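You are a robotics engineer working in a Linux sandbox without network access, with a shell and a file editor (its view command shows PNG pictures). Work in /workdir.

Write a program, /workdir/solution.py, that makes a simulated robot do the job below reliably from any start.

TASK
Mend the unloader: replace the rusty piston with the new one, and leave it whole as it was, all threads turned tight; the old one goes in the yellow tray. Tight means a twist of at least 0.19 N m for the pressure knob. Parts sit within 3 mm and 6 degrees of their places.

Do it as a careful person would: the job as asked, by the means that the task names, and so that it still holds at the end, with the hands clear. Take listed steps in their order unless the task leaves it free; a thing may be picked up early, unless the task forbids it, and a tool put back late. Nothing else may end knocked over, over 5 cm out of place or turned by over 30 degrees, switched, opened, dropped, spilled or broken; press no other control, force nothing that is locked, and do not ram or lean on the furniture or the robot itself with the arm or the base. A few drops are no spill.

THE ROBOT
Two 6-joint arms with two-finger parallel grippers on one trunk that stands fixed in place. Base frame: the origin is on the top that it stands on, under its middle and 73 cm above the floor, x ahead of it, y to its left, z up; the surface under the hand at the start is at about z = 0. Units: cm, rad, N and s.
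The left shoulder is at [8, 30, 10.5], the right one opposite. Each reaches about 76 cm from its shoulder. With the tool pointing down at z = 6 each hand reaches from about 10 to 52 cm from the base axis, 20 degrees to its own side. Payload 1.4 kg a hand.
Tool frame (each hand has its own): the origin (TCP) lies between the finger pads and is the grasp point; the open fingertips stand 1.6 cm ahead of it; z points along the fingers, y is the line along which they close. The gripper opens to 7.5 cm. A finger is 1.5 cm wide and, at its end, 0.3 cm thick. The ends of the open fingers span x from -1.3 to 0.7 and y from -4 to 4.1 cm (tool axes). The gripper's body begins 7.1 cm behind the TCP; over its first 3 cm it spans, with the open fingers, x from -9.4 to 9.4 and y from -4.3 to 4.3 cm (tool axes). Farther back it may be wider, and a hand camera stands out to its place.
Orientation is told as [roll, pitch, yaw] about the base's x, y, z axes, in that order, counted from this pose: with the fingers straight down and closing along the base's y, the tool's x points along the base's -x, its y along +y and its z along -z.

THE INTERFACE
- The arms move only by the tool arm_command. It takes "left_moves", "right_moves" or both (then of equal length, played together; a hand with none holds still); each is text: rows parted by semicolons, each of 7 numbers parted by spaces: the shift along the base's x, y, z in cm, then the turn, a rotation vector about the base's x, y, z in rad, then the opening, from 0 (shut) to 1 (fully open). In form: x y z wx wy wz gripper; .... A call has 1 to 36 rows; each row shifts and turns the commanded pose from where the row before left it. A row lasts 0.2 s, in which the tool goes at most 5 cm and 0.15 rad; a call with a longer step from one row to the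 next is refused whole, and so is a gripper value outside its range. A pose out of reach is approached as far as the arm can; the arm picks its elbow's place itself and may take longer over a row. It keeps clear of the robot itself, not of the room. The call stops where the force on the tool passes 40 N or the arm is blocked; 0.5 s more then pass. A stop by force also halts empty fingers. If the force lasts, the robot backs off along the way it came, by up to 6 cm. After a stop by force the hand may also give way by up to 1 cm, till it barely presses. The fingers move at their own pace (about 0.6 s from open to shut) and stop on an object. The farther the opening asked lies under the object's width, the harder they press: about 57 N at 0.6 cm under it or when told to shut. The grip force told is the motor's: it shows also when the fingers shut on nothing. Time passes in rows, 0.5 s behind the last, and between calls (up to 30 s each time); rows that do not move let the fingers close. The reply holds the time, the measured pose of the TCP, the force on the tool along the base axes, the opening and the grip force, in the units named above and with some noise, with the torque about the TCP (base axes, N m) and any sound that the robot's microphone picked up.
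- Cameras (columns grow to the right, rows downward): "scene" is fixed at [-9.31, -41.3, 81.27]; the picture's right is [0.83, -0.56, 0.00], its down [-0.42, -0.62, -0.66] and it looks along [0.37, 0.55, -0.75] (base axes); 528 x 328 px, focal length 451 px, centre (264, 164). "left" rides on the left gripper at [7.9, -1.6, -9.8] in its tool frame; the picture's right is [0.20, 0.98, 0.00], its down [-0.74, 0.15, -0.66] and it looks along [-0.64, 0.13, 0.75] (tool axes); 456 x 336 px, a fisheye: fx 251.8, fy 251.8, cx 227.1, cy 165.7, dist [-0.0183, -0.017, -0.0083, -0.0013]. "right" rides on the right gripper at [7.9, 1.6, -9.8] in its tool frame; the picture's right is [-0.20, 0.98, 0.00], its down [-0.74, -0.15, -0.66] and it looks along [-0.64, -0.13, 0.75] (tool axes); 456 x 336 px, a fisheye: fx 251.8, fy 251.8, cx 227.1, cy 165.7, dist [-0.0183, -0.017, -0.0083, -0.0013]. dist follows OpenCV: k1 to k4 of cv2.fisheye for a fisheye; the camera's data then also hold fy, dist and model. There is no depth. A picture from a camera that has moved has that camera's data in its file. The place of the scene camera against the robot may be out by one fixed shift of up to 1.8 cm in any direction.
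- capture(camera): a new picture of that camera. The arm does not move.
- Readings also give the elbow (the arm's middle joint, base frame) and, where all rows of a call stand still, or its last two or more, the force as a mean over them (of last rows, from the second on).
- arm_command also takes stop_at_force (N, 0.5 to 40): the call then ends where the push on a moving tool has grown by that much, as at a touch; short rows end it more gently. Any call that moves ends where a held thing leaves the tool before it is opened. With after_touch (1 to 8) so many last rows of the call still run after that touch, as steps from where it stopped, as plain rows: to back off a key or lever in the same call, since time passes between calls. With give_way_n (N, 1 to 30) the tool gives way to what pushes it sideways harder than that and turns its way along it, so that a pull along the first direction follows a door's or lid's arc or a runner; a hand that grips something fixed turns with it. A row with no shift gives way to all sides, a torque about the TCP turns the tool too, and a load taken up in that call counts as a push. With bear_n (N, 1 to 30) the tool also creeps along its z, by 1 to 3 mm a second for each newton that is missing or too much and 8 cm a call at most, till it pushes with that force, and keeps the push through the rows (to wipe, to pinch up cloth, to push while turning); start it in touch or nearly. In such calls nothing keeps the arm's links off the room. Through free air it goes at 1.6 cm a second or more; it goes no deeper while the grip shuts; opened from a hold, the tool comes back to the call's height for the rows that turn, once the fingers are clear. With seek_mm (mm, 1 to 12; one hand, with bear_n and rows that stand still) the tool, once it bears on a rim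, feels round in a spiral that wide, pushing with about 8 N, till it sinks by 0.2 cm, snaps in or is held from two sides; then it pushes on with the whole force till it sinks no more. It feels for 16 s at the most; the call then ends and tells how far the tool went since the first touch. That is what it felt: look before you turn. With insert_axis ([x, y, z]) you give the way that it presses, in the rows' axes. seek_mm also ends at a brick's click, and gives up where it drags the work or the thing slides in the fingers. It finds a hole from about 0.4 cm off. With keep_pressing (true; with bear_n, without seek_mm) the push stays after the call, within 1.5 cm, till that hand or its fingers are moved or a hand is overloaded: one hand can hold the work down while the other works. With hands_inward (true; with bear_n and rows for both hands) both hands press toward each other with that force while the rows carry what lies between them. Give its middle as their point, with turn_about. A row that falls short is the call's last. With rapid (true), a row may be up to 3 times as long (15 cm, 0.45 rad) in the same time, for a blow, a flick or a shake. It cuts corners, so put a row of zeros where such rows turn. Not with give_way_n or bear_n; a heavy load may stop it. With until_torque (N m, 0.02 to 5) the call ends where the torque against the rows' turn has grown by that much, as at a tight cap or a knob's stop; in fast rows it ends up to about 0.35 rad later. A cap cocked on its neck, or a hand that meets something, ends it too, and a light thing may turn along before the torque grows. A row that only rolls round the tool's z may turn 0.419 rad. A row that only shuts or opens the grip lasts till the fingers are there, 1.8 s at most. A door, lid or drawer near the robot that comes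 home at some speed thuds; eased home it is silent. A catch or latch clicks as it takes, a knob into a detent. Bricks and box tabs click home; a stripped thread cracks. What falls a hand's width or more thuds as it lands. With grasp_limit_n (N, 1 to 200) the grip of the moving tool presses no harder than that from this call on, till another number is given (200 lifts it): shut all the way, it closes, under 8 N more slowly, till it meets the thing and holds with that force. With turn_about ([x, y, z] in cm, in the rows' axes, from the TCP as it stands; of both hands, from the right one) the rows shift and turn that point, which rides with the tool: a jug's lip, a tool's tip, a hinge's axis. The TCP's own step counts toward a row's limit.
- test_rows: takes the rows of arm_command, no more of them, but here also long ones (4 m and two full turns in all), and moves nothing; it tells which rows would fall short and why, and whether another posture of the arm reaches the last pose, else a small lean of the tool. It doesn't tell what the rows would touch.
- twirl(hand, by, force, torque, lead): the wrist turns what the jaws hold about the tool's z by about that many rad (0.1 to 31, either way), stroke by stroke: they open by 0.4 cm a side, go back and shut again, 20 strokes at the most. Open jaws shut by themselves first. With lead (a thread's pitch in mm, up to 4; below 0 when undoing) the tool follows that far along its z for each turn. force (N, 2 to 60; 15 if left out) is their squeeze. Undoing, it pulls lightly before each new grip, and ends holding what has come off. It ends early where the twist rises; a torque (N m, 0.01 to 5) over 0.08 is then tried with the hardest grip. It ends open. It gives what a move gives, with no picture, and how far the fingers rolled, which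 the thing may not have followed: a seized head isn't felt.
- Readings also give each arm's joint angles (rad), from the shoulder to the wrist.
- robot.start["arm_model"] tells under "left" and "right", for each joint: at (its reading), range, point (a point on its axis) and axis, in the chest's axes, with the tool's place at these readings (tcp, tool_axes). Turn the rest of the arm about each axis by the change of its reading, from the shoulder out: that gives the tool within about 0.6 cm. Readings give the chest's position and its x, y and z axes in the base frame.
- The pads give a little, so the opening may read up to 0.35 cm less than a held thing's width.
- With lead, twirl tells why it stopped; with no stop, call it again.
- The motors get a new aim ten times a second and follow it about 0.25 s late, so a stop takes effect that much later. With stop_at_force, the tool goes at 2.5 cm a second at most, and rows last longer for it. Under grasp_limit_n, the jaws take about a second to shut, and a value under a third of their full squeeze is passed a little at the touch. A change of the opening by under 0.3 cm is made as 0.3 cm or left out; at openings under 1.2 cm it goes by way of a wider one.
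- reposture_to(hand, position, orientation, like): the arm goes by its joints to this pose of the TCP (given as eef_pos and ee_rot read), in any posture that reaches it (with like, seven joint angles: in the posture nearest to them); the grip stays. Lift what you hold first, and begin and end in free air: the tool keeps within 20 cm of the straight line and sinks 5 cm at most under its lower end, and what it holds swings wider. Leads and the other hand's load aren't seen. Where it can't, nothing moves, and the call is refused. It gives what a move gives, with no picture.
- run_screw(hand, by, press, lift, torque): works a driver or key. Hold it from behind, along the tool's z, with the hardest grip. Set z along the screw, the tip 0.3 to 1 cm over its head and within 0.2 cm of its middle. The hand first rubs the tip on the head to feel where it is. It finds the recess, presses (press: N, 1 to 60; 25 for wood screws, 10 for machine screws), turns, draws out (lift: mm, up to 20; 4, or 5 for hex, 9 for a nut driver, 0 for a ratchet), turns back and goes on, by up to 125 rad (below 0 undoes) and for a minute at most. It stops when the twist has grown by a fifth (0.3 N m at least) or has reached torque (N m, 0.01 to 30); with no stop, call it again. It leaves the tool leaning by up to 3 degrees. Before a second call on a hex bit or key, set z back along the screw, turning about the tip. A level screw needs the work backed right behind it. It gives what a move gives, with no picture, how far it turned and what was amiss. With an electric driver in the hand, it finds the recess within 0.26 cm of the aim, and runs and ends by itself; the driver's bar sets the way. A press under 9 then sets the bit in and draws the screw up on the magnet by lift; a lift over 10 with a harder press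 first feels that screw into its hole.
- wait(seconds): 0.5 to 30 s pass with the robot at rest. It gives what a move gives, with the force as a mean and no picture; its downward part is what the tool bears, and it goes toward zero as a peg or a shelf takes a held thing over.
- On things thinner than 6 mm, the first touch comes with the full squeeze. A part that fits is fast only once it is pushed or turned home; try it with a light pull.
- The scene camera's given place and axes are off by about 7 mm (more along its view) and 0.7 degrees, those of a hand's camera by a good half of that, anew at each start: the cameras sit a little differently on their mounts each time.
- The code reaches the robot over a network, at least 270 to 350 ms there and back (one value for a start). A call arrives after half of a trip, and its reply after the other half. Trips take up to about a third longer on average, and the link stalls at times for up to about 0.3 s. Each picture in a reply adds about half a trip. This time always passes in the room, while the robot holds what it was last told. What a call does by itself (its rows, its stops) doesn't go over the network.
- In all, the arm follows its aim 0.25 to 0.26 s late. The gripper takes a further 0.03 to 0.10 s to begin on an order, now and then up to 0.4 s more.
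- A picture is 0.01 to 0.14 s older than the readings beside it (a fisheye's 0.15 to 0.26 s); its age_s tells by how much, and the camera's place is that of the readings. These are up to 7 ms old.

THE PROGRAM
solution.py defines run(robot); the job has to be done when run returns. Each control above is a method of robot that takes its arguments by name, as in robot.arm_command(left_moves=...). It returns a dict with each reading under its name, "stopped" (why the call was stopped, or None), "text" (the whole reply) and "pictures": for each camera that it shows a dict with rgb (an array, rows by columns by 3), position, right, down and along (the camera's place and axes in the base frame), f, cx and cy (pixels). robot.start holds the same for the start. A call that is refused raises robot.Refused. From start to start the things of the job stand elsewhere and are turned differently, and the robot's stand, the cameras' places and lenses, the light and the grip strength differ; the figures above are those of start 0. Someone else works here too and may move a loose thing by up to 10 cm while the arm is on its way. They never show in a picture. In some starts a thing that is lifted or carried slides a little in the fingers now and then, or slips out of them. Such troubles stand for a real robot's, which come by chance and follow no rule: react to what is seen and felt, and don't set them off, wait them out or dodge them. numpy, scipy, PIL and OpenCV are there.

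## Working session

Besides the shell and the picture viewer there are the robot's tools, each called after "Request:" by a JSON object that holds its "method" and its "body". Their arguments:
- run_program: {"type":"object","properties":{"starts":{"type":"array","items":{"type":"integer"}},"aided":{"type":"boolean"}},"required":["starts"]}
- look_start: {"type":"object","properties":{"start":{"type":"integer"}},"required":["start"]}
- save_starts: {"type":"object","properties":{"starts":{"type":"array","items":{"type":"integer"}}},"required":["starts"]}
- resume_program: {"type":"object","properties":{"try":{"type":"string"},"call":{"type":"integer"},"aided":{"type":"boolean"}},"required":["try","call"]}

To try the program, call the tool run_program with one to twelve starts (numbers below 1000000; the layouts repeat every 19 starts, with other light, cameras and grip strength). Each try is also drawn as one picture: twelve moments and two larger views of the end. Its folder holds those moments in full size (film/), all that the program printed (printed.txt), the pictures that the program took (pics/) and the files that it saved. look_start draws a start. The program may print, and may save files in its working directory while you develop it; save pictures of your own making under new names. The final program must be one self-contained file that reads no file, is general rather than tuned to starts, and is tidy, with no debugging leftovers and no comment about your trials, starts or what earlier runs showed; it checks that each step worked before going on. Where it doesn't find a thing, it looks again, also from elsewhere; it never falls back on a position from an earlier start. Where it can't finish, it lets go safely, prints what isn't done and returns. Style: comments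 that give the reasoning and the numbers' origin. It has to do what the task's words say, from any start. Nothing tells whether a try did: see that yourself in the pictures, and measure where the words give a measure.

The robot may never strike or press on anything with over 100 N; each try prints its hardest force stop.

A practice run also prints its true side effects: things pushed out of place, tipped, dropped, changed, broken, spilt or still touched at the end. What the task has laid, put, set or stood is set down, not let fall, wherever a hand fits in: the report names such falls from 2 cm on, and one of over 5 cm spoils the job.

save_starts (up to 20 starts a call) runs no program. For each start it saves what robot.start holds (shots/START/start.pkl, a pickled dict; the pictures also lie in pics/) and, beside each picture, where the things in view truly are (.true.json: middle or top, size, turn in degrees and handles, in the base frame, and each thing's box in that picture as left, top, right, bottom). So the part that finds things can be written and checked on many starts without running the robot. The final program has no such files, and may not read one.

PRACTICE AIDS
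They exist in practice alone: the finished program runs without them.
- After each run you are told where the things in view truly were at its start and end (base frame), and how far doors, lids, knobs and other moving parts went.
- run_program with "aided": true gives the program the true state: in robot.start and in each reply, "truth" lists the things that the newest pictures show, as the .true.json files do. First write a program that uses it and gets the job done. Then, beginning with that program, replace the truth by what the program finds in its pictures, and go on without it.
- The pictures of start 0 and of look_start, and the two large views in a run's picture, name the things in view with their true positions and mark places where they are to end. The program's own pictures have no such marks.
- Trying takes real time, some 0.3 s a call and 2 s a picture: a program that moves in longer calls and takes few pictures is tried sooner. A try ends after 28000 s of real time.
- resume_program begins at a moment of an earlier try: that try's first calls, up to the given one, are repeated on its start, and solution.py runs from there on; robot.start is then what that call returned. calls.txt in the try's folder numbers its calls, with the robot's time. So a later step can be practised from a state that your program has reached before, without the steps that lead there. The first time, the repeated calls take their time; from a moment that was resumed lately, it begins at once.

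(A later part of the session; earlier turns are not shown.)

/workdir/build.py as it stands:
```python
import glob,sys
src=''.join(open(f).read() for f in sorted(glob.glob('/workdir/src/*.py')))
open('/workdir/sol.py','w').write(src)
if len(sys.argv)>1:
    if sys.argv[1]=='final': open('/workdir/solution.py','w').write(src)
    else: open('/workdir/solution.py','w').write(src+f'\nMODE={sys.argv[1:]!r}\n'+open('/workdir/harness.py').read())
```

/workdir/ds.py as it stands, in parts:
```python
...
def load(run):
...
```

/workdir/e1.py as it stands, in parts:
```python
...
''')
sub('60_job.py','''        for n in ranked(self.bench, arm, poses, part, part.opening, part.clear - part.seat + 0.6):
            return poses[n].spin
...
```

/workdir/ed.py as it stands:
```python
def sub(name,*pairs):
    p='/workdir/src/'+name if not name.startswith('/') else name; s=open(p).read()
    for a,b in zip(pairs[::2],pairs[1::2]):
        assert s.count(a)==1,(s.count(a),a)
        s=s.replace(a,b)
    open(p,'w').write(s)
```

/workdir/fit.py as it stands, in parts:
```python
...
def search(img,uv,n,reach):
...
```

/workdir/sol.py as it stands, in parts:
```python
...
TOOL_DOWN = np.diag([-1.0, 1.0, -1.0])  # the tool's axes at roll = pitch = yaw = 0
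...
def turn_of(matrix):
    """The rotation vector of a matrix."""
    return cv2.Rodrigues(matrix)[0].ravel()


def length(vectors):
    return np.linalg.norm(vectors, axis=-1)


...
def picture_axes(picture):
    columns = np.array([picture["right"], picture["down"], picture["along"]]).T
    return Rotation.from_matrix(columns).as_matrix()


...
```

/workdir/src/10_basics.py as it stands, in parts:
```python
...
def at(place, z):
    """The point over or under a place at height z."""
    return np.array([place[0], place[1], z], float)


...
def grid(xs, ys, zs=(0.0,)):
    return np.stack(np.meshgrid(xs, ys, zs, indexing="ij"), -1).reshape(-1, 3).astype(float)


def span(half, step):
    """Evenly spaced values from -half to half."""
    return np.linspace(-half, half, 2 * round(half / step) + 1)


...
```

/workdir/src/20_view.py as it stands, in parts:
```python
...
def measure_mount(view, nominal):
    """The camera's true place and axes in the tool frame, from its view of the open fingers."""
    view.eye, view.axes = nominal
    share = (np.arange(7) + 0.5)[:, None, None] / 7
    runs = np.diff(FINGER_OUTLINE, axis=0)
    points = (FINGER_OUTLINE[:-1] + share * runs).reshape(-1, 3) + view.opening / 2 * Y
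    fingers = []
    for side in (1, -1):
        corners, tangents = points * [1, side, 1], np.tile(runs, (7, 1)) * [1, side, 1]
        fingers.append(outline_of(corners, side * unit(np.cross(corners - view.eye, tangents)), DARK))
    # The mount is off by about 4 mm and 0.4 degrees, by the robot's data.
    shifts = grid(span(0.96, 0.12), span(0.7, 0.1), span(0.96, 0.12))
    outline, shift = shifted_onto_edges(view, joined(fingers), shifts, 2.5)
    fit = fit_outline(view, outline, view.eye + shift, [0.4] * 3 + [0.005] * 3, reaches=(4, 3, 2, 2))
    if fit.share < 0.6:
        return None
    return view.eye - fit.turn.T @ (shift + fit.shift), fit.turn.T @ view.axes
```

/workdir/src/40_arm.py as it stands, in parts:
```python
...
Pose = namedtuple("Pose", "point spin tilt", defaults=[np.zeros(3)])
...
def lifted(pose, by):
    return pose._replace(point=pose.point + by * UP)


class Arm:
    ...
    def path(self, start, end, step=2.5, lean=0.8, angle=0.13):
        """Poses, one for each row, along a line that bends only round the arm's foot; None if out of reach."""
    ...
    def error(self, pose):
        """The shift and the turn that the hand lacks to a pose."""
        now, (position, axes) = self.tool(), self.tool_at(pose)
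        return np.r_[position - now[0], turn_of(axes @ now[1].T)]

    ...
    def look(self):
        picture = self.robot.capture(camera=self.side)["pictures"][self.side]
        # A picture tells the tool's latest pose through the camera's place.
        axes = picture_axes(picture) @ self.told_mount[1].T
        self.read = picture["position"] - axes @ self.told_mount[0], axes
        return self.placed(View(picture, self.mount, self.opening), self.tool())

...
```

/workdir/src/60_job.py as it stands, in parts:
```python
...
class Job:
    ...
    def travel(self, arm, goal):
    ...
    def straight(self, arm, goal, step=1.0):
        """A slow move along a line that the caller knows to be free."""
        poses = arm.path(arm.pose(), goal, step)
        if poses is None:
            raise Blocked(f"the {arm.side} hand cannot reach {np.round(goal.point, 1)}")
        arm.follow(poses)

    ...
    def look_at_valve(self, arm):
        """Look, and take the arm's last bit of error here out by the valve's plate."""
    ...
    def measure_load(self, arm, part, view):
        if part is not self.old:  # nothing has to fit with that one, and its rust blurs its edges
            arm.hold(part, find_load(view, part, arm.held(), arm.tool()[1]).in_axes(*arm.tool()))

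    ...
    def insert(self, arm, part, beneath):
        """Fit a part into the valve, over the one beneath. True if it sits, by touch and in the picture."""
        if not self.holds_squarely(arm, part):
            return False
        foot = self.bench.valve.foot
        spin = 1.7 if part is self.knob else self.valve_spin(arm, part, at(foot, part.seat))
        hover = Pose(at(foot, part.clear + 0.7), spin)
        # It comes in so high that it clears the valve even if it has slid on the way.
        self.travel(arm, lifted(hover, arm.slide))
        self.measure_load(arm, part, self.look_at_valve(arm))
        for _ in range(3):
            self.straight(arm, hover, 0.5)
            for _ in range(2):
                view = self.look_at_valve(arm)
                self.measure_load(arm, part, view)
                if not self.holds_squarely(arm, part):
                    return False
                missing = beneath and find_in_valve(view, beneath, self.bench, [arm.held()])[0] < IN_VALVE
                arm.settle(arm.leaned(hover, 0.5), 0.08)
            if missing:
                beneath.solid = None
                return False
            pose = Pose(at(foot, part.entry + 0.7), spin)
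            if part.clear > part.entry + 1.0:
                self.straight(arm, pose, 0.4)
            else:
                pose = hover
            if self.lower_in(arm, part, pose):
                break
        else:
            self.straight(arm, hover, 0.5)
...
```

```bash
cd /workdir && python build.py && cat > t61.py <<'E'
import pickle,sys,glob,numpy as np
from sol import *
np.set_printoptions(suppress=True,precision=3,linewidth=200)
for run in sys.argv[1:]:
    L=pickle.load(open(run+'/log.pkl','rb'))['log']; st=L[0][2]
    def rd(o,s): return np.array(o[s+'_eef_pos'],float),Rotation.from_euler('xyz',o[s+'_ee_rot']).as_matrix()@TOOL_DOWN
    for s in('left','right'):
        p,a=rd(st,s); pic=st['pictures'][s]; m=((pic['position']-p)@a,a.T@picture_axes(pic)); d=[];d2=[]
        for i,(n,kw,o) in enumerate(L):
            if n=='capture' and kw['camera']==s and L[i-1][0]=='arm_command':
                pic=o['pictures'][s]; ax=picture_axes(pic)@m[1].T; pos=pic['position']-ax@m[0]; p,a=rd(L[i-1][2],s)
                d.append(np.r_[(pos-p)@a,turn_of(a.T@ax)])
            if n=='arm_command' and o.get('pictures') and s in o['pictures']:
                pic=o['pictures'][s]; ax=picture_axes(pic)@m[1].T; pos=pic['position']-ax@m[0]; p,a=rd(o,s); d2.append(np.r_[(pos-p)@a,turn_of(a.T@ax)])
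        d=np.array(d); print(run[5:],s[0],len(d),'med',np.median(d,0),'mad',1.5*np.median(abs(d-np.median(d,0)),0)[:3],'mount',m[0].round(2),len(d2))
E
python t61.py runs/039_start*
```

```text
039_start103 l 6 med [-0.014 -0.003  0.007 -0.002 -0.001 -0.   ] mad [0.007 0.014 0.017] mount [ 7.85 -1.61 -9.84] 0
039_start103 r 87 med [ 0.014 -0.299 -0.002 -0.    -0.001  0.   ] mad [0.069 0.032 0.013] mount [ 7.91  1.8  -9.67] 0
039_start112 l 6 med [-0.003 -0.031  0.001  0.001  0.    -0.001] mad [0.03  0.029 0.008] mount [ 7.87 -1.61 -9.82] 0
039_start112 r 58 med [ 0.052 -0.11  -0.003 -0.001  0.    -0.001] mad [0.071 0.04  0.019] mount [ 7.75  1.68 -9.79] 0
039_start113 l 58 med [-0.012  0.023 -0.023  0.     0.    -0.   ] mad [0.02  0.02  0.026] mount [ 7.87 -1.65 -9.79] 0
039_start113 r 6 med [ 0.087  0.031 -0.022  0.    -0.001  0.001] mad [0.055 0.045 0.008] mount [ 7.85  1.51 -9.78] 0
039_start114 l 57 med [-0.004  0.    -0.01   0.001 -0.    -0.001] mad [0.02  0.027 0.023] mount [ 7.88 -1.63 -9.82] 0
039_start114 r 6 med [ 0.132 -0.047  0.059 -0.001 -0.     0.001] mad [0.153 0.058 0.011] mount [ 7.7   1.58 -9.84] 0
039_start115 l 57 med [-0.007  0.035 -0.013 -0.001 -0.    -0.   ] mad [0.02  0.015 0.023] mount [ 7.88 -1.66 -9.81] 0
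039_start115 r 6 med [ 0.022 -0.122 -0.023  0.001 -0.001  0.001] mad [0.063 0.103 0.014] mount [ 7.76  1.68 -9.77] 0
039_start116 l 57 med [ 0.013 -0.017 -0.013 -0.001 -0.    -0.001] mad [0.023 0.021 0.015] mount [ 7.84 -1.61 -9.82] 0
039_start116 r 6 med [-0.151 -0.033  0.008 -0.     0.    -0.   ] mad [0.091 0.063 0.01 ] mount [ 7.96  1.74 -9.78] 0
039_start117 l 56 med [ 0.008 -0.019  0.01   0.    -0.    -0.   ] mad [0.019 0.021 0.015] mount [ 7.85 -1.6  -9.85] 0
039_start117 r 6 med [ 0.054  0.061 -0.033  0.    -0.001 -0.001] mad [0.082 0.109 0.023] mount [ 7.91  1.5  -9.78] 0
039_start118 l 12 med [-0.02   0.    -0.005  0.    -0.002  0.001] mad [0.025 0.024 0.024] mount [ 7.85 -1.64 -9.81] 0
039_start118 r 57 med [-0.029 -0.093 -0.008 -0.001  0.     0.001] mad [0.027 0.058 0.019] mount [ 7.79  1.72 -9.77] 0
```

```bash
cd /workdir && cat > t62.py <<'E'
import pickle,sys,glob,numpy as np
from sol import *
np.set_printoptions(suppress=True,precision=3,linewidth=200)
for run in sys.argv[1:]:
    L=pickle.load(open(run+'/log.pkl','rb'))['log']; st=L[0][2]
    def rd(o,s): return np.array(o[s+'_eef_pos'],float),Rotation.from_euler('xyz',o[s+'_ee_rot']).as_matrix()@TOOL_DOWN
    for s in('left','right'):
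        rows=[];rhs=[];ms=[]
        items=[(st,st['pictures'][s])]+[(L[i-1][2],o['pictures'][s]) for i,(n,kw,o) in enumerate(L) if n=='capture' and kw['camera']==s and L[i-1][0]=='arm_command']
        for o,pic in items:
            p,a=rd(o,s); rows.append(np.hstack([a,np.eye(3)])); rhs.append(pic['position']-p); ms.append((pic['position']-p)@a)
        if len(rows)<20: continue
        A=np.vstack(rows); b=np.concatenate(rhs)
        A2=A[:,:5]; x=np.linalg.lstsq(A2,b,rcond=None)[0]; r=(b-A2@x).reshape(-1,3)
        x1=np.linalg.lstsq(A[:,:3],b,rcond=None)[0]; r1=(b-A[:,:3]@x1).reshape(-1,3)
        print(run[5:],s[0],'tool+base',x,'rms',r.std(0),'| tool only',x1,r1.std(0),'start resid',r1[0])
        if len(sys.argv)==2:
            for (o,pic),m in list(zip(items,ms))[:30]: print(o[s+'_eef_pos'],o[s+'_ee_rot'],m)
E
python t62.py runs/039_start*; python t62.py runs/039_start103 | head -32
```

```text
039_start103 r tool+base [ 7.998  1.654 -9.667  0.101  0.132] rms [0.022 0.026 0.018] | tool only [ 7.939  1.524 -9.661] [0.047 0.067 0.018] start resid [0.026 0.275 0.006]
039_start112 r tool+base [ 7.862  1.63  -9.794  0.107  0.041] rms [0.024 0.025 0.017] | tool only [ 7.817  1.56  -9.795] [0.044 0.051 0.017] start resid [ 0.068  0.117 -0.008]
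039_start113 l tool+base [ 7.861 -1.642 -9.815 -0.006  0.018] rms [0.028 0.023 0.024] | tool only [ 7.857 -1.628 -9.815] [0.029 0.023 0.024] start resid [-0.018 -0.026 -0.024]
039_start114 l tool+base [ 7.862 -1.63  -9.832 -0.011  0.005] rms [0.03  0.022 0.021] | tool only [ 7.872 -1.629 -9.832] [0.031 0.023 0.021] start resid [-0.007  0.    -0.009]
039_start115 l tool+base [ 7.865 -1.638 -9.826 -0.011 -0.007] rms [0.032 0.02  0.036] | tool only [ 7.876 -1.636 -9.826] [0.032 0.021 0.036] start resid [-0.002 -0.024 -0.011]
039_start116 l tool+base [ 7.858 -1.631 -9.827  0.004 -0.005] rms [0.02  0.022 0.019] | tool only [ 7.854 -1.634 -9.826] [0.02  0.022 0.019] start resid [ 0.016  0.024 -0.009]
039_start117 l tool+base [ 7.86  -1.632 -9.834  0.003  0.01 ] rms [0.027 0.022 0.027] | tool only [ 7.864 -1.626 -9.835] [0.028 0.022 0.027] start resid [0.012 0.021 0.014]
039_start118 r tool+base [ 7.858  1.621 -9.787  0.061  0.09 ] rms [0.02  0.027 0.025] | tool only [ 7.773  1.615 -9.786] [0.047 0.041 0.025] start resid [-0.018  0.109 -0.013]
039_start103 r tool+base [ 7.998  1.654 -9.667  0.101  0.132] rms [0.022 0.026 0.018] | tool only [ 7.939  1.524 -9.661] [0.047 0.067 0.018] start resid [0.026 0.275 0.006]
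[39.83, -29.7, 12.02] [0.003, 0.028, 0.0] [ 7.914  1.799 -9.667]
[24.25, -10.31, 15.94] [0.0, -0.003, 0.825] [ 7.859  1.671 -9.674]
[30.03, -9.51, 14.18] [-0.042, -0.012, 1.639] [ 7.871  1.545 -9.659]
[31.58, -4.1, 14.23] [-0.033, 0.021, 2.435] [ 7.975  1.502 -9.639]
[29.04, -3.1, 14.02] [-0.023, -0.035, 0.843] [ 7.817  1.679 -9.661]
[27.95, -0.85, 13.92] [0.032, -0.021, -0.761] [ 8.022  1.827 -9.677]
[22.77, -2.59, 13.89] [0.011, -0.037, 0.033] [ 7.886  1.779 -9.679]
[29.71, -2.67, 13.07] [0.04, -0.023, -0.822] [ 8.011  1.841 -9.661]
[29.45, -2.11, 13.34] [-0.019, 0.035, 2.87] [ 8.053  1.49  -9.644]
[18.95, -1.76, 10.03] [-0.044, 0.002, 2.346] [ 8.036  1.481 -9.668]
[19.17, -1.92, 9.36] [-0.04, 0.005, 2.344] [ 7.998  1.477 -9.657]
[29.76, -1.99, 12.76] [-0.046, 0.002, 2.08] [ 7.952  1.513 -9.664]
[29.7, -2.17, 9.21] [-0.042, 0.006, 2.079] [ 7.941  1.491 -9.664]
[29.58, -2.04, 11.0] [-0.038, 0.003, 2.077] [ 7.917  1.492 -9.66 ]
[20.42, 5.53, 9.66] [-0.035, 0.004, 2.239] [ 7.966  1.499 -9.657]
[20.62, 5.46, 9.3] [-0.038, 0.016, 2.241] [ 7.913  1.534 -9.67 ]
[30.04, -2.19, 9.68] [-0.042, 0.005, 1.932] [ 7.891  1.5   -9.672]
[29.69, -2.16, 7.87] [-0.04, 0.0, 1.925] [ 7.893  1.51  -9.668]
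[29.57, -1.89, 11.34] [-0.035, -0.003, 1.929] [ 7.908  1.566 -9.674]
[34.46, -15.51, 10.26] [-0.044, 0.002, 1.539] [ 7.855  1.519 -9.64 ]
[34.42, -15.43, 9.41] [-0.038, 0.012, 1.538] [ 7.892  1.54  -9.661]
[29.58, -2.25, 10.54] [-0.047, 0.0, 1.929] [ 7.94   1.527 -9.662]
[29.56, -2.07, 7.89] [-0.044, -0.002, 1.93] [ 7.946  1.522 -9.622]
[29.4, -1.87, 11.09] [-0.039, 0.0, 1.934] [ 7.933  1.496 -9.626]
[20.02, -15.41, 11.83] [-0.04, -0.007, 1.859] [ 7.911  1.522 -9.624]
[20.2, -15.73, 9.4] [-0.04, -0.004, 1.855] [ 7.88   1.499 -9.709]
[37.39, -8.98, 9.84] [-0.049, -0.003, 1.66] [ 7.863  1.55  -9.661]
[37.44, -9.0, 7.71] [-0.047, 0.0, 1.661] [ 7.881  1.556 -9.654]
[37.2, -8.97, 4.74] [-0.042, 0.001, 1.651] [ 7.829  1.538 -9.665]
[36.96, -8.65, 6.98] [-0.037, 0.007, 1.665] [ 7.892  1.558 -9.659]
```

```bash
cd /workdir && cat > t63.py <<'E'
import pickle,sys,glob,numpy as np
from sol import *
np.set_printoptions(suppress=True,precision=3,linewidth=200)
R=[];B=[];W=[]
for run in sys.argv[1:]:
    L=pickle.load(open(run+'/log.pkl','rb'))['log']; st=L[0][2]
    def rd(o,s): return np.array(o[s+'_eef_pos'],float),Rotation.from_euler('xyz',o[s+'_ee_rot']).as_matrix()@TOOL_DOWN
    for s,sg in(('left',-1),('right',1)):
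        p,a=rd(st,s); pic=st['pictures'][s]; M=a.T@picture_axes(pic); m=np.array([7.86,1.63*sg,-9.81]); d=[];ii=[]
        for i,(n,kw,o) in enumerate(L):
            if n=='capture' and kw['camera']==s:
                j=max(k for k in range(i) if L[k][0] in('arm_command','start'))
                pic=o['pictures'][s]; ax=picture_axes(pic)@M.T; p,a=rd(L[j][2],s)
                d.append(np.r_[pic['position']-ax@m-p,turn_of(ax@a.T)]); ii.append((i,len(L[j][1].get(s+'_moves','').split(';')),pic.get('age_s')))
        d=np.array(d); b=np.median(d,0); r=d-b; R.append(r)
        if s=='right': B.append(b[:3])
        for x,i in zip(r,ii):
            if length(x[:3])>.09 or length(x[3:])>.008: W.append((run[5:],s[0],i,x))
R=np.vstack(R); print(len(R),'rms',R.std(0),'p99',np.percentile(abs(R),99,axis=0),'max',abs(R).max(0)); print('bias std',np.std(B,0),abs(np.array(B)).max(0))
for w in W[:25]: print(*w)
print(len(W))
E
python t63.py runs/036_start* runs/037_start* runs/039_start*
```

```text
2198 rms [0.03  0.04  0.023 0.001 0.001 0.001] p99 [0.107 0.191 0.082 0.003 0.003 0.003] max [0.176 0.26  0.165 0.005 0.009 0.005]
bias std [0.106 0.101 0.024] [0.156 0.178 0.134]
036_start60 l (171, 5, 0.202) [ 0.103  0.021  0.022 -0.003 -0.001  0.002]
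036_start60 l (185, 3, 0.212) [-0.036  0.019 -0.103  0.002  0.002  0.002]
036_start60 l (206, 3, 0.217) [ 0.03  -0.061  0.128 -0.003 -0.003 -0.001]
036_start60 l (289, 7, 0.224) [-0.074 -0.058 -0.022  0.001  0.001 -0.001]
036_start60 l (347, 6, 0.212) [-0.068 -0.072  0.061 -0.001 -0.002 -0.001]
036_start61 r (96, 7, 0.179) [ 0.103 -0.039 -0.037 -0.    -0.003 -0.003]
036_start61 r (291, 4, 0.164) [-0.099  0.032  0.027  0.001 -0.001  0.003]
036_start62 l (324, 7, 0.206) [ 0.089  0.027  0.089 -0.005 -0.003  0.002]
036_start62 r (29, 11, 0.228) [ 0.086 -0.04  -0.066 -0.003 -0.001 -0.002]
036_start63 r (84, 10, 0.194) [ 0.032  0.     0.107  0.002 -0.003 -0.001]
036_start63 r (291, 4, 0.202) [-0.092  0.053 -0.037 -0.     0.001  0.002]
036_start64 l (187, 5, 0.21) [ 0.001  0.086 -0.051  0.001  0.     0.001]
036_start64 l (188, 5, 0.197) [-0.014  0.077 -0.055  0.002  0.     0.   ]
036_start64 l (266, 4, 0.201) [ 0.056  0.038 -0.061  0.001 -0.002  0.001]
036_start65 r (145, 7, 0.225) [-0.025 -0.013  0.124  0.001 -0.001  0.   ]
036_start65 r (311, 12, 0.238) [ 0.098 -0.083 -0.055 -0.002  0.002 -0.004]
036_start66 l (299, 6, 0.247) [-0.07  -0.007 -0.064  0.001  0.003 -0.002]
036_start67 l (83, 10, 0.246) [ 0.022  0.118 -0.029  0.001  0.001  0.   ]
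036_start67 l (88, 28, 0.232) [-0.088 -0.072  0.007  0.002  0.001 -0.001]
036_start67 l (136, 7, 0.241) [ 0.034  0.003  0.101 -0.002 -0.001  0.   ]
036_start67 l (159, 7, 0.256) [ 0.088  0.077 -0.037  0.001  0.002  0.002]
036_start67 l (219, 7, 0.248) [-0.081 -0.072  0.012 -0.001 -0.    -0.003]
036_start67 l (222, 11, 0.252) [-0.104 -0.028  0.018 -0.001  0.001  0.001]
036_start67 l (232, 3, 0.253) [-0.085 -0.051 -0.002  0.     0.002 -0.001]
036_start68 l (253, 3, 0.208) [-0.074  0.005  0.119 -0.     0.001 -0.001]
165
```

```bash
cd /workdir && cat >> t63.py <<'E'
import collections
print(collections.Counter((w[0],w[1]) for w in W).most_common(8))
for w in sorted(W,key=lambda w:-length(w[3][:3]))[:14]: print(*w)
E
python t63.py runs/036_start* runs/037_start* runs/039_start* | tail -15; python - <<'E'
import pickle
L=pickle.load(open('/workdir/runs/039_start103/log.pkl','rb'))['log']
o=L[7][2]; print(L[7][0],o.keys()); print(o['text'][:600]); print({k:v for k,v in o['pictures']['right'].items() if k!='rgb'})
print(L[0][2]['arm_model']['right']['tcp'],L[0][2]['right_eef_pos'],L[0][2]['arm_model']['left']['tcp'],L[0][2]['left_eef_pos'])
E
```

```text
[(('037_start71', 'l'), 66), (('039_start103', 'r'), 13), (('036_start67', 'l'), 7), (('037_start75', 'l'), 6), (('039_start118', 'r'), 6), (('036_start60', 'l'), 5), (('037_start67', 'l'), 5), (('037_start74', 'r'), 5)]
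037_start71 l (214, 20, 0.21) [-0.019  0.24   0.137  0.001  0.002  0.002]
037_start71 l (224, 7, 0.209) [-0.007  0.229  0.151  0.001  0.002  0.002]
037_start71 l (131, 7, 0.225) [ 0.005 -0.26   0.001 -0.002 -0.    -0.001]
037_start71 l (122, 7, 0.216) [ 0.03  -0.254  0.019 -0.002 -0.002 -0.   ]
039_start103 r (19, 18, 0.21) [-0.129  0.22   0.013 -0.002 -0.001  0.   ]
037_start71 l (80, 10, 0.215) [ 0.121 -0.216 -0.004 -0.001 -0.002  0.   ]
037_start71 l (269, 1, 0.203) [ 0.176  0.167 -0.042  0.002  0.     0.003]
039_start103 r (44, 18, 0.208) [-0.089  0.225 -0.002 -0.002 -0.001  0.001]
037_start71 l (102, 4, 0.209) [ 0.034 -0.235  0.02  -0.001 -0.001 -0.001]
037_start71 l (97, 7, 0.202) [-0.    -0.234  0.037 -0.002 -0.003 -0.   ]
037_start71 l (105, 4, 0.209) [ 0.028 -0.229  0.01  -0.001 -0.001  0.   ]
037_start71 l (351, 6, 0.212) [ 0.035 -0.22  -0.01  -0.    -0.001  0.   ]
037_start71 l (263, 10, 0.205) [ 0.139  0.168 -0.036  0.001 -0.     0.001]
037_start71 l (349, 30, 0.218) [ 0.017 -0.218  0.02  -0.001 -0.001 -0.   ]
capture dict_keys(['stopped', 'text', 'taken', 'truth', 'pictures'])
taken
{'position': array([ 17.67, -14.97,  25.59]), 'right': array([-0.5816,  0.8134,  0.0012]), 'down': array([0.6122, 0.4367, 0.6591]), 'along': array([ 0.5356,  0.3841, -0.7521]), 'f': 251.8, 'cx': 227.1, 'cy': 165.7, 'fy': 251.8, 'dist': array([-0.0183, -0.017 , -0.0083, -0.0013]), 'model': 'fisheye', 'age_s': 0.199}
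[39.82, -29.7, 1.52] [39.83, -29.7, 12.02] [39.61, 29.68, 1.05] [39.61, 29.67, 11.55]
```

```bash
cd /workdir && cat > t64.py <<'E'
import pickle,sys,glob,numpy as np
from sol import *
np.set_printoptions(suppress=True,precision=2,linewidth=200)
R=[]
for run in sys.argv[1:]:
    L=pickle.load(open(run+'/log.pkl','rb'))['log']; st=L[0][2]
    def rd(o,s): return np.array(o[s+'_eef_pos'],float),Rotation.from_euler('xyz',o[s+'_ee_rot']).as_matrix()@TOOL_DOWN
    for s,sg in(('left',-1),('right',1)):
        rows=[];rhs=[]
        items=[(st,st['pictures'][s])]+[(L[i-1][2],o['pictures'][s]) for i,(n,kw,o) in enumerate(L) if n=='capture' and kw['camera']==s and L[i-1][0]=='arm_command']
        for o,pic in items:
            p,a=rd(o,s); rows.append(np.hstack([a,np.eye(3)])); rhs.append(pic['position']-p-a@[7.86,1.63*sg,-9.82])
        if len(rows)<20: continue
        A=np.vstack(rows)[:,:5]; b=np.concatenate(rhs); x=np.linalg.lstsq(A,b,rcond=None)[0]; r=(b-A@x).reshape(-1,3); R.append(r)
        if abs(x).max()>.04: print(run[5:],s[0],x,'rms',r.std(0),'max',abs(r).max(0))
R=np.vstack(R); print(len(R),R.std(0),np.percentile(abs(R),99,axis=0),abs(R).max(0))
E
python t64.py runs/036_start* runs/037_start* runs/039_start*
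```

```text
036_start61 r [ 0.   -0.    0.03 -0.09 -0.08] rms [0.02 0.02 0.02] max [0.09 0.06 0.06]
036_start62 l [-0.04  0.01  0.07  0.01 -0.  ] rms [0.02 0.02 0.02] max [0.05 0.05 0.09]
036_start63 r [ 0.    0.    0.03 -0.06  0.13] rms [0.02 0.02 0.02] max [0.06 0.07 0.11]
036_start65 r [ 0.   -0.01  0.03 -0.14 -0.09] rms [0.02 0.02 0.02] max [0.07 0.07 0.11]
036_start67 l [-0.04  0.    0.04  0.02  0.02] rms [0.03 0.03 0.02] max [0.09 0.07 0.09]
036_start70 r [ 0.   -0.01  0.03 -0.12  0.05] rms [0.02 0.02 0.02] max [0.09 0.06 0.04]
037_start67 l [-0.04  0.01  0.05  0.01  0.01] rms [0.03 0.02 0.02] max [0.11 0.05 0.07]
037_start71 l [ 0.18 -0.03  0.15  0.   -0.01] rms [0.02 0.02 0.02] max [0.05 0.04 0.07]
037_start72 r [ 0.   -0.    0.03  0.12  0.02] rms [0.02 0.02 0.02] max [0.06 0.05 0.07]
037_start73 r [-0.   -0.    0.03 -0.04  0.15] rms [0.03 0.02 0.02] max [0.1  0.09 0.07]
037_start74 r [-0.   -0.01  0.03 -0.14 -0.04] rms [0.03 0.03 0.02] max [0.09 0.08 0.1 ]
037_start77 r [ 0.   -0.    0.03  0.13 -0.04] rms [0.02 0.01 0.02] max [0.04 0.03 0.04]
037_start80 r [ 0.   -0.    0.03 -0.07 -0.15] rms [0.03 0.02 0.02] max [0.1  0.08 0.13]
039_start103 r [0.14 0.02 0.15 0.1  0.13] rms [0.02 0.03 0.02] max [0.06 0.1  0.05]
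039_start112 r [ 0.   -0.    0.03  0.11  0.04] rms [0.02 0.03 0.02] max [0.09 0.08 0.05]
039_start118 r [-0.   -0.01  0.03  0.06  0.09] rms [0.02 0.03 0.02] max [0.06 0.1  0.1 ]
1982 [0.02 0.02 0.02] [0.08 0.07 0.08] [0.14 0.11 0.17]
```

```bash
cd /workdir
cat > solution.py <<'E'
import numpy as np
def run(robot):
    g=0.0; last=np.zeros(2); p0=np.array(robot.start['right_eef_pos'])
    for r in (0.45,0.6,0.8,1.0):
        out=[]
        for a in np.arange(8)*np.pi/4:
            c=r*np.array([np.cos(a),np.sin(a)]); d=c-last; last=c
            o=robot.arm_command(right_moves=f'{d[0]} {d[1]} 0 0 0 0 {g}')
            out.append(np.round(np.array(o['right_eef_pos'])-p0,2).tolist())
        print(r,out)
E
```

```text
(no output)
```

Request:
{"method": "resume_program", "body": {"try": "runs/039_start103", "call": 375, "aided": true}}

```text
start 103: the program ran to its end; ended at 559 s after 32 calls; force stops 0; side effects: ul knob is still touched; picture: runs/040_start103/film.png
truly, at the start (base frame, cm): new piston middle [37.0, -9.5, 2.2], turned 72.0 degrees; pressure knob middle [29.5, -3.0, 7.4], turned -90.0 degrees; scrap top [20.1, -16.1, 0.4], turned -68.0 degrees; green spray tip middle [37.3, 26.5, 2.1], turned -90.0 degrees; red spray tip middle [32.9, 26.5, 2.1], turned -90.0 degrees; nozzle cone middle [30.5, -33.0, 3.4], turned -90.0 degrees; black spray tip middle [28.5, 26.5, 2.1], turned -90.0 degrees; rotor middle [33.5, -41.0, 1.9], turned -90.0 degrees; white spray tip middle [24.1, 26.5, 2.1], turned -90.0 degrees; control panel middle [32.0, 46.5, 2.3], turned -90.0 degrees; gauze filter middle [24.5, -41.0, 1.3], turned -90.0 degrees; leaflet middle [57.9, 46.5, 13.3], turned -90.0 degrees; nozzle inlet body middle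 [30.5, -52.0, 2.2], turned -90.0 degrees; yellow tray middle [20.1, -16.1, 1.1], turned -68.0 degrees; pressure gauge middle [18.3, 42.0, 1.4], turned -65.0 degrees; leaflet middle [57.9, -52.0, 13.3], turned -90.0 degrees
truly, at the end (base frame, cm): pressure knob middle [29.8, -3.1, 8.6], turned 62.0 degrees; rusty piston middle [20.0, -16.3, 2.6], turned -92.0 degrees; scrap top [20.1, -16.1, 0.4], turned -68.0 degrees; white spray tip middle [24.1, 26.5, 2.1], turned -90.0 degrees; black spray tip middle [28.5, 26.5, 2.1], turned -90.0 degrees; pressure gauge middle [18.3, 42.0, 1.4], turned -65.0 degrees; yellow tray middle [20.1, -16.1, 1.1], turned -68.0 degrees; red spray tip middle [32.9, 26.5, 2.1], turned -90.0 degrees; leaflet middle [51.1, -3.2, 13.3], turned -87.0 degrees; green spray tip middle [37.3, 26.5, 2.1], turned -90.0 degrees; control panel middle [32.0, 46.5, 2.3], turned -90.0 degrees; soap knob middle [18.8, 48.9, 0.9], turned -130.0 degrees; rocker unit middle [18.5, 54.5, 1.4], turned -75.0 degrees; nozzle cone middle [30.5, -33.0, 3.4], turned -90.0 degrees; rotor middle [33.5, -41.0, 1.9], turned -90.0 degrees; gauze filter middle [24.5, -41.0, 1.3], turned -90.0 degrees
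0.45 [[0.07, -0.07, -0.02], [0.06, 0.02, -0.03], [-0.06, 0.1, -0.01], [-0.11, 0.12, 0.01], [-0.17, 0.09, 0.04], [-0.05, -0.03, 0.04], [0.02, -0.08, 0.04], [0.1, -0.11, 0.01]]
0.6 [[0.14, -0.09, -0.02], [0.11, -0.02, -0.08], [-0.03, 0.08, -0.04], [-0.09, 0.12, 0.0], [-0.13, 0.08, 0.04], [-0.05, -0.06, 0.05], [0.06, -0.13, 0.04], [0.11, -0.14, 0.02]]
0.8 [[0.2, -0.12, -0.08], [0.07, 0.03, -0.08], [-0.06, 0.14, -0.04], [-0.17, 0.16, 0.0], [-0.2, 0.1, 0.06], [-0.06, -0.07, 0.03], [0.0, -0.14, 0.05], [0.16, -0.18, 0.01]]
1.0 [[0.23, -0.13, -0.05], [0.1, 0.01, -0.1], [-0.08, 0.16, -0.06], [-0.18, 0.17, 0.02], [-0.23, 0.11, 0.06], [-0.11, -0.1, 0.1], [0.03, -0.2, 0.06], [0.23, -0.34, -0.03]]
```

```bash
cd /workdir && cat > t65.py <<'E'
import sys,re,collections
C=collections.Counter()
for d in sys.argv[1:]:
    z=None;cur=None;w=False;seq=[]
    def flush():
        if cur: C[(cur,' '.join(seq))]+=1
    for l in open(d+'/out.txt'):
        if l.startswith('> lower_in'): flush(); cur=' '.join(l.split()[2:4]); seq=[]
        elif l.startswith('> wiggle'): w=True
        elif l.startswith('   #'):
            z2=float(re.search(r'\[([^\]]*)\]',l).group(1).split(',')[2])
            if w: seq.append('S' if z2<z-.2 else '-'); w=False
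            z=z2
    flush()
for k in sorted(C): print(k,C[k])
E
python t65.py runs/03[5679]_start*
```

```text
('left guide', '-') 25
('left guide', 'S -') 1
('left knob', '-') 25
('left new', '-') 27
('left new', '- - S -') 1
('left spring', '-') 25
('left spring', '- - -') 1
('right guide', '-') 9
('right guide', '- - -') 3
('right guide', 'S -') 2
('right guide', 'S S -') 1
('right knob', '-') 6
('right knob', '- - -') 11
('right knob', '- - S -') 2
('right knob', 'S -') 3
('right new', '-') 11
('right new', '- S -') 1
('right spring', '-') 8
('right spring', '- - -') 2
('right spring', '- - S -') 1
('right spring', '- - S - - -') 1
('right spring', '- S -') 1
```

```bash
cd /workdir && python - <<'E'
from ed import sub
sub('40_arm.py','''        picture = self.robot.capture(camera=self.side)["pictures"][self.side]
        # A picture tells the tool's latest pose through the camera's place.
        axes = picture_axes(picture) @ self.told_mount[1].T
        self.read = picture["position"] - axes @ self.told_mount[0], axes
        return''','''        """A picture, placed by the calibrated model: the camera's told place is cm off."""
        picture = self.robot.capture(camera=self.side)["pictures"][self.side]
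        return''')
sub('20_view.py','shifts = grid(span(0.96, 0.12), span(0.7, 0.1), span(0.96, 0.12))','shifts = grid(span(1.2, 0.12), span(0.9, 0.1), span(1.2, 0.12))')
sub('60_job.py','''        hover = Pose(at(foot, part.clear + 0.7), spin)
        # It comes in so high that it clears the valve even if it has slid on the way.
        self.travel(arm, lifted(hover, arm.slide))
        self.measure_load(arm, part, self.look_at_valve(arm))
        for _ in range(3):
            self.straight(arm, hover, 0.5)
''','''        # It comes in so high that it clears the valve even if it has slid on the way.
        self.travel(arm, Pose(at(foot, part.clear + 0.7 + arm.slide), spin))
        self.measure_load(arm, part, self.look_at_valve(arm))
        # The fits take in 2 mm of error. Should the aim itself be off, the later tries go that far aside.
        for place in foot + 0.2 * np.array([0 * X, 0 * X, X, -X, Y, -Y]):
            hover = Pose(at(place, part.clear + 0.7), spin)
            self.straight(arm, hover, 0.5)
''','pose = Pose(at(foot, part.entry + 0.7), spin)','pose = Pose(at(place, part.entry + 0.7), spin)')
E
python build.py dev; python - <<'E'
import pickle,glob,numpy as np,sys
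sys.path.insert(0,'/workdir')
# which of the saved layouts use the right arm as main
for s in range(19):
    import json
    f=glob.glob(f'/workdir/shots/{s}/*scene*.true.json')+glob.glob(f'/workdir/shots/{s}/pics/*.true.json')
    c=None
    for g in f:
        t=json.load(open(g)); t=t if isinstance(t,list) else t.get('things',t)
        for x in t:
            if x['name']=='pressure knob': c=x['centre']
    print(s,c,end=' | ')
E
```

```text
0 [29.5, 2.0, 7.4] | 1 [34.5, 2.0, 7.4] | 2 [34.5, 7.0, 7.4] | 3 [34.5, 2.0, 7.4] | 4 [34.5, -3.0, 7.4] | 5 [19.5, 12.0, 7.4] | 6 [29.5, -3.0, 7.4] | 7 [29.5, 12.0, 7.4] | 8 [29.5, -3.0, 7.4] | 9 [29.5, 7.0, 7.4] | 10 [34.5, 2.0, 7.4] | 11 [24.5, 12.0, 7.4] | 12 [34.5, 2.0, 7.4] | 13 [29.5, -3.0, 7.4] | 14 [34.5, 12.0, 7.4] | 15 [24.5, -3.0, 7.4] | 16 [29.5, -3.0, 7.4] | 17 [29.5, -3.0, 7.4] | 18 [34.5, 2.0, 7.4] | 
```

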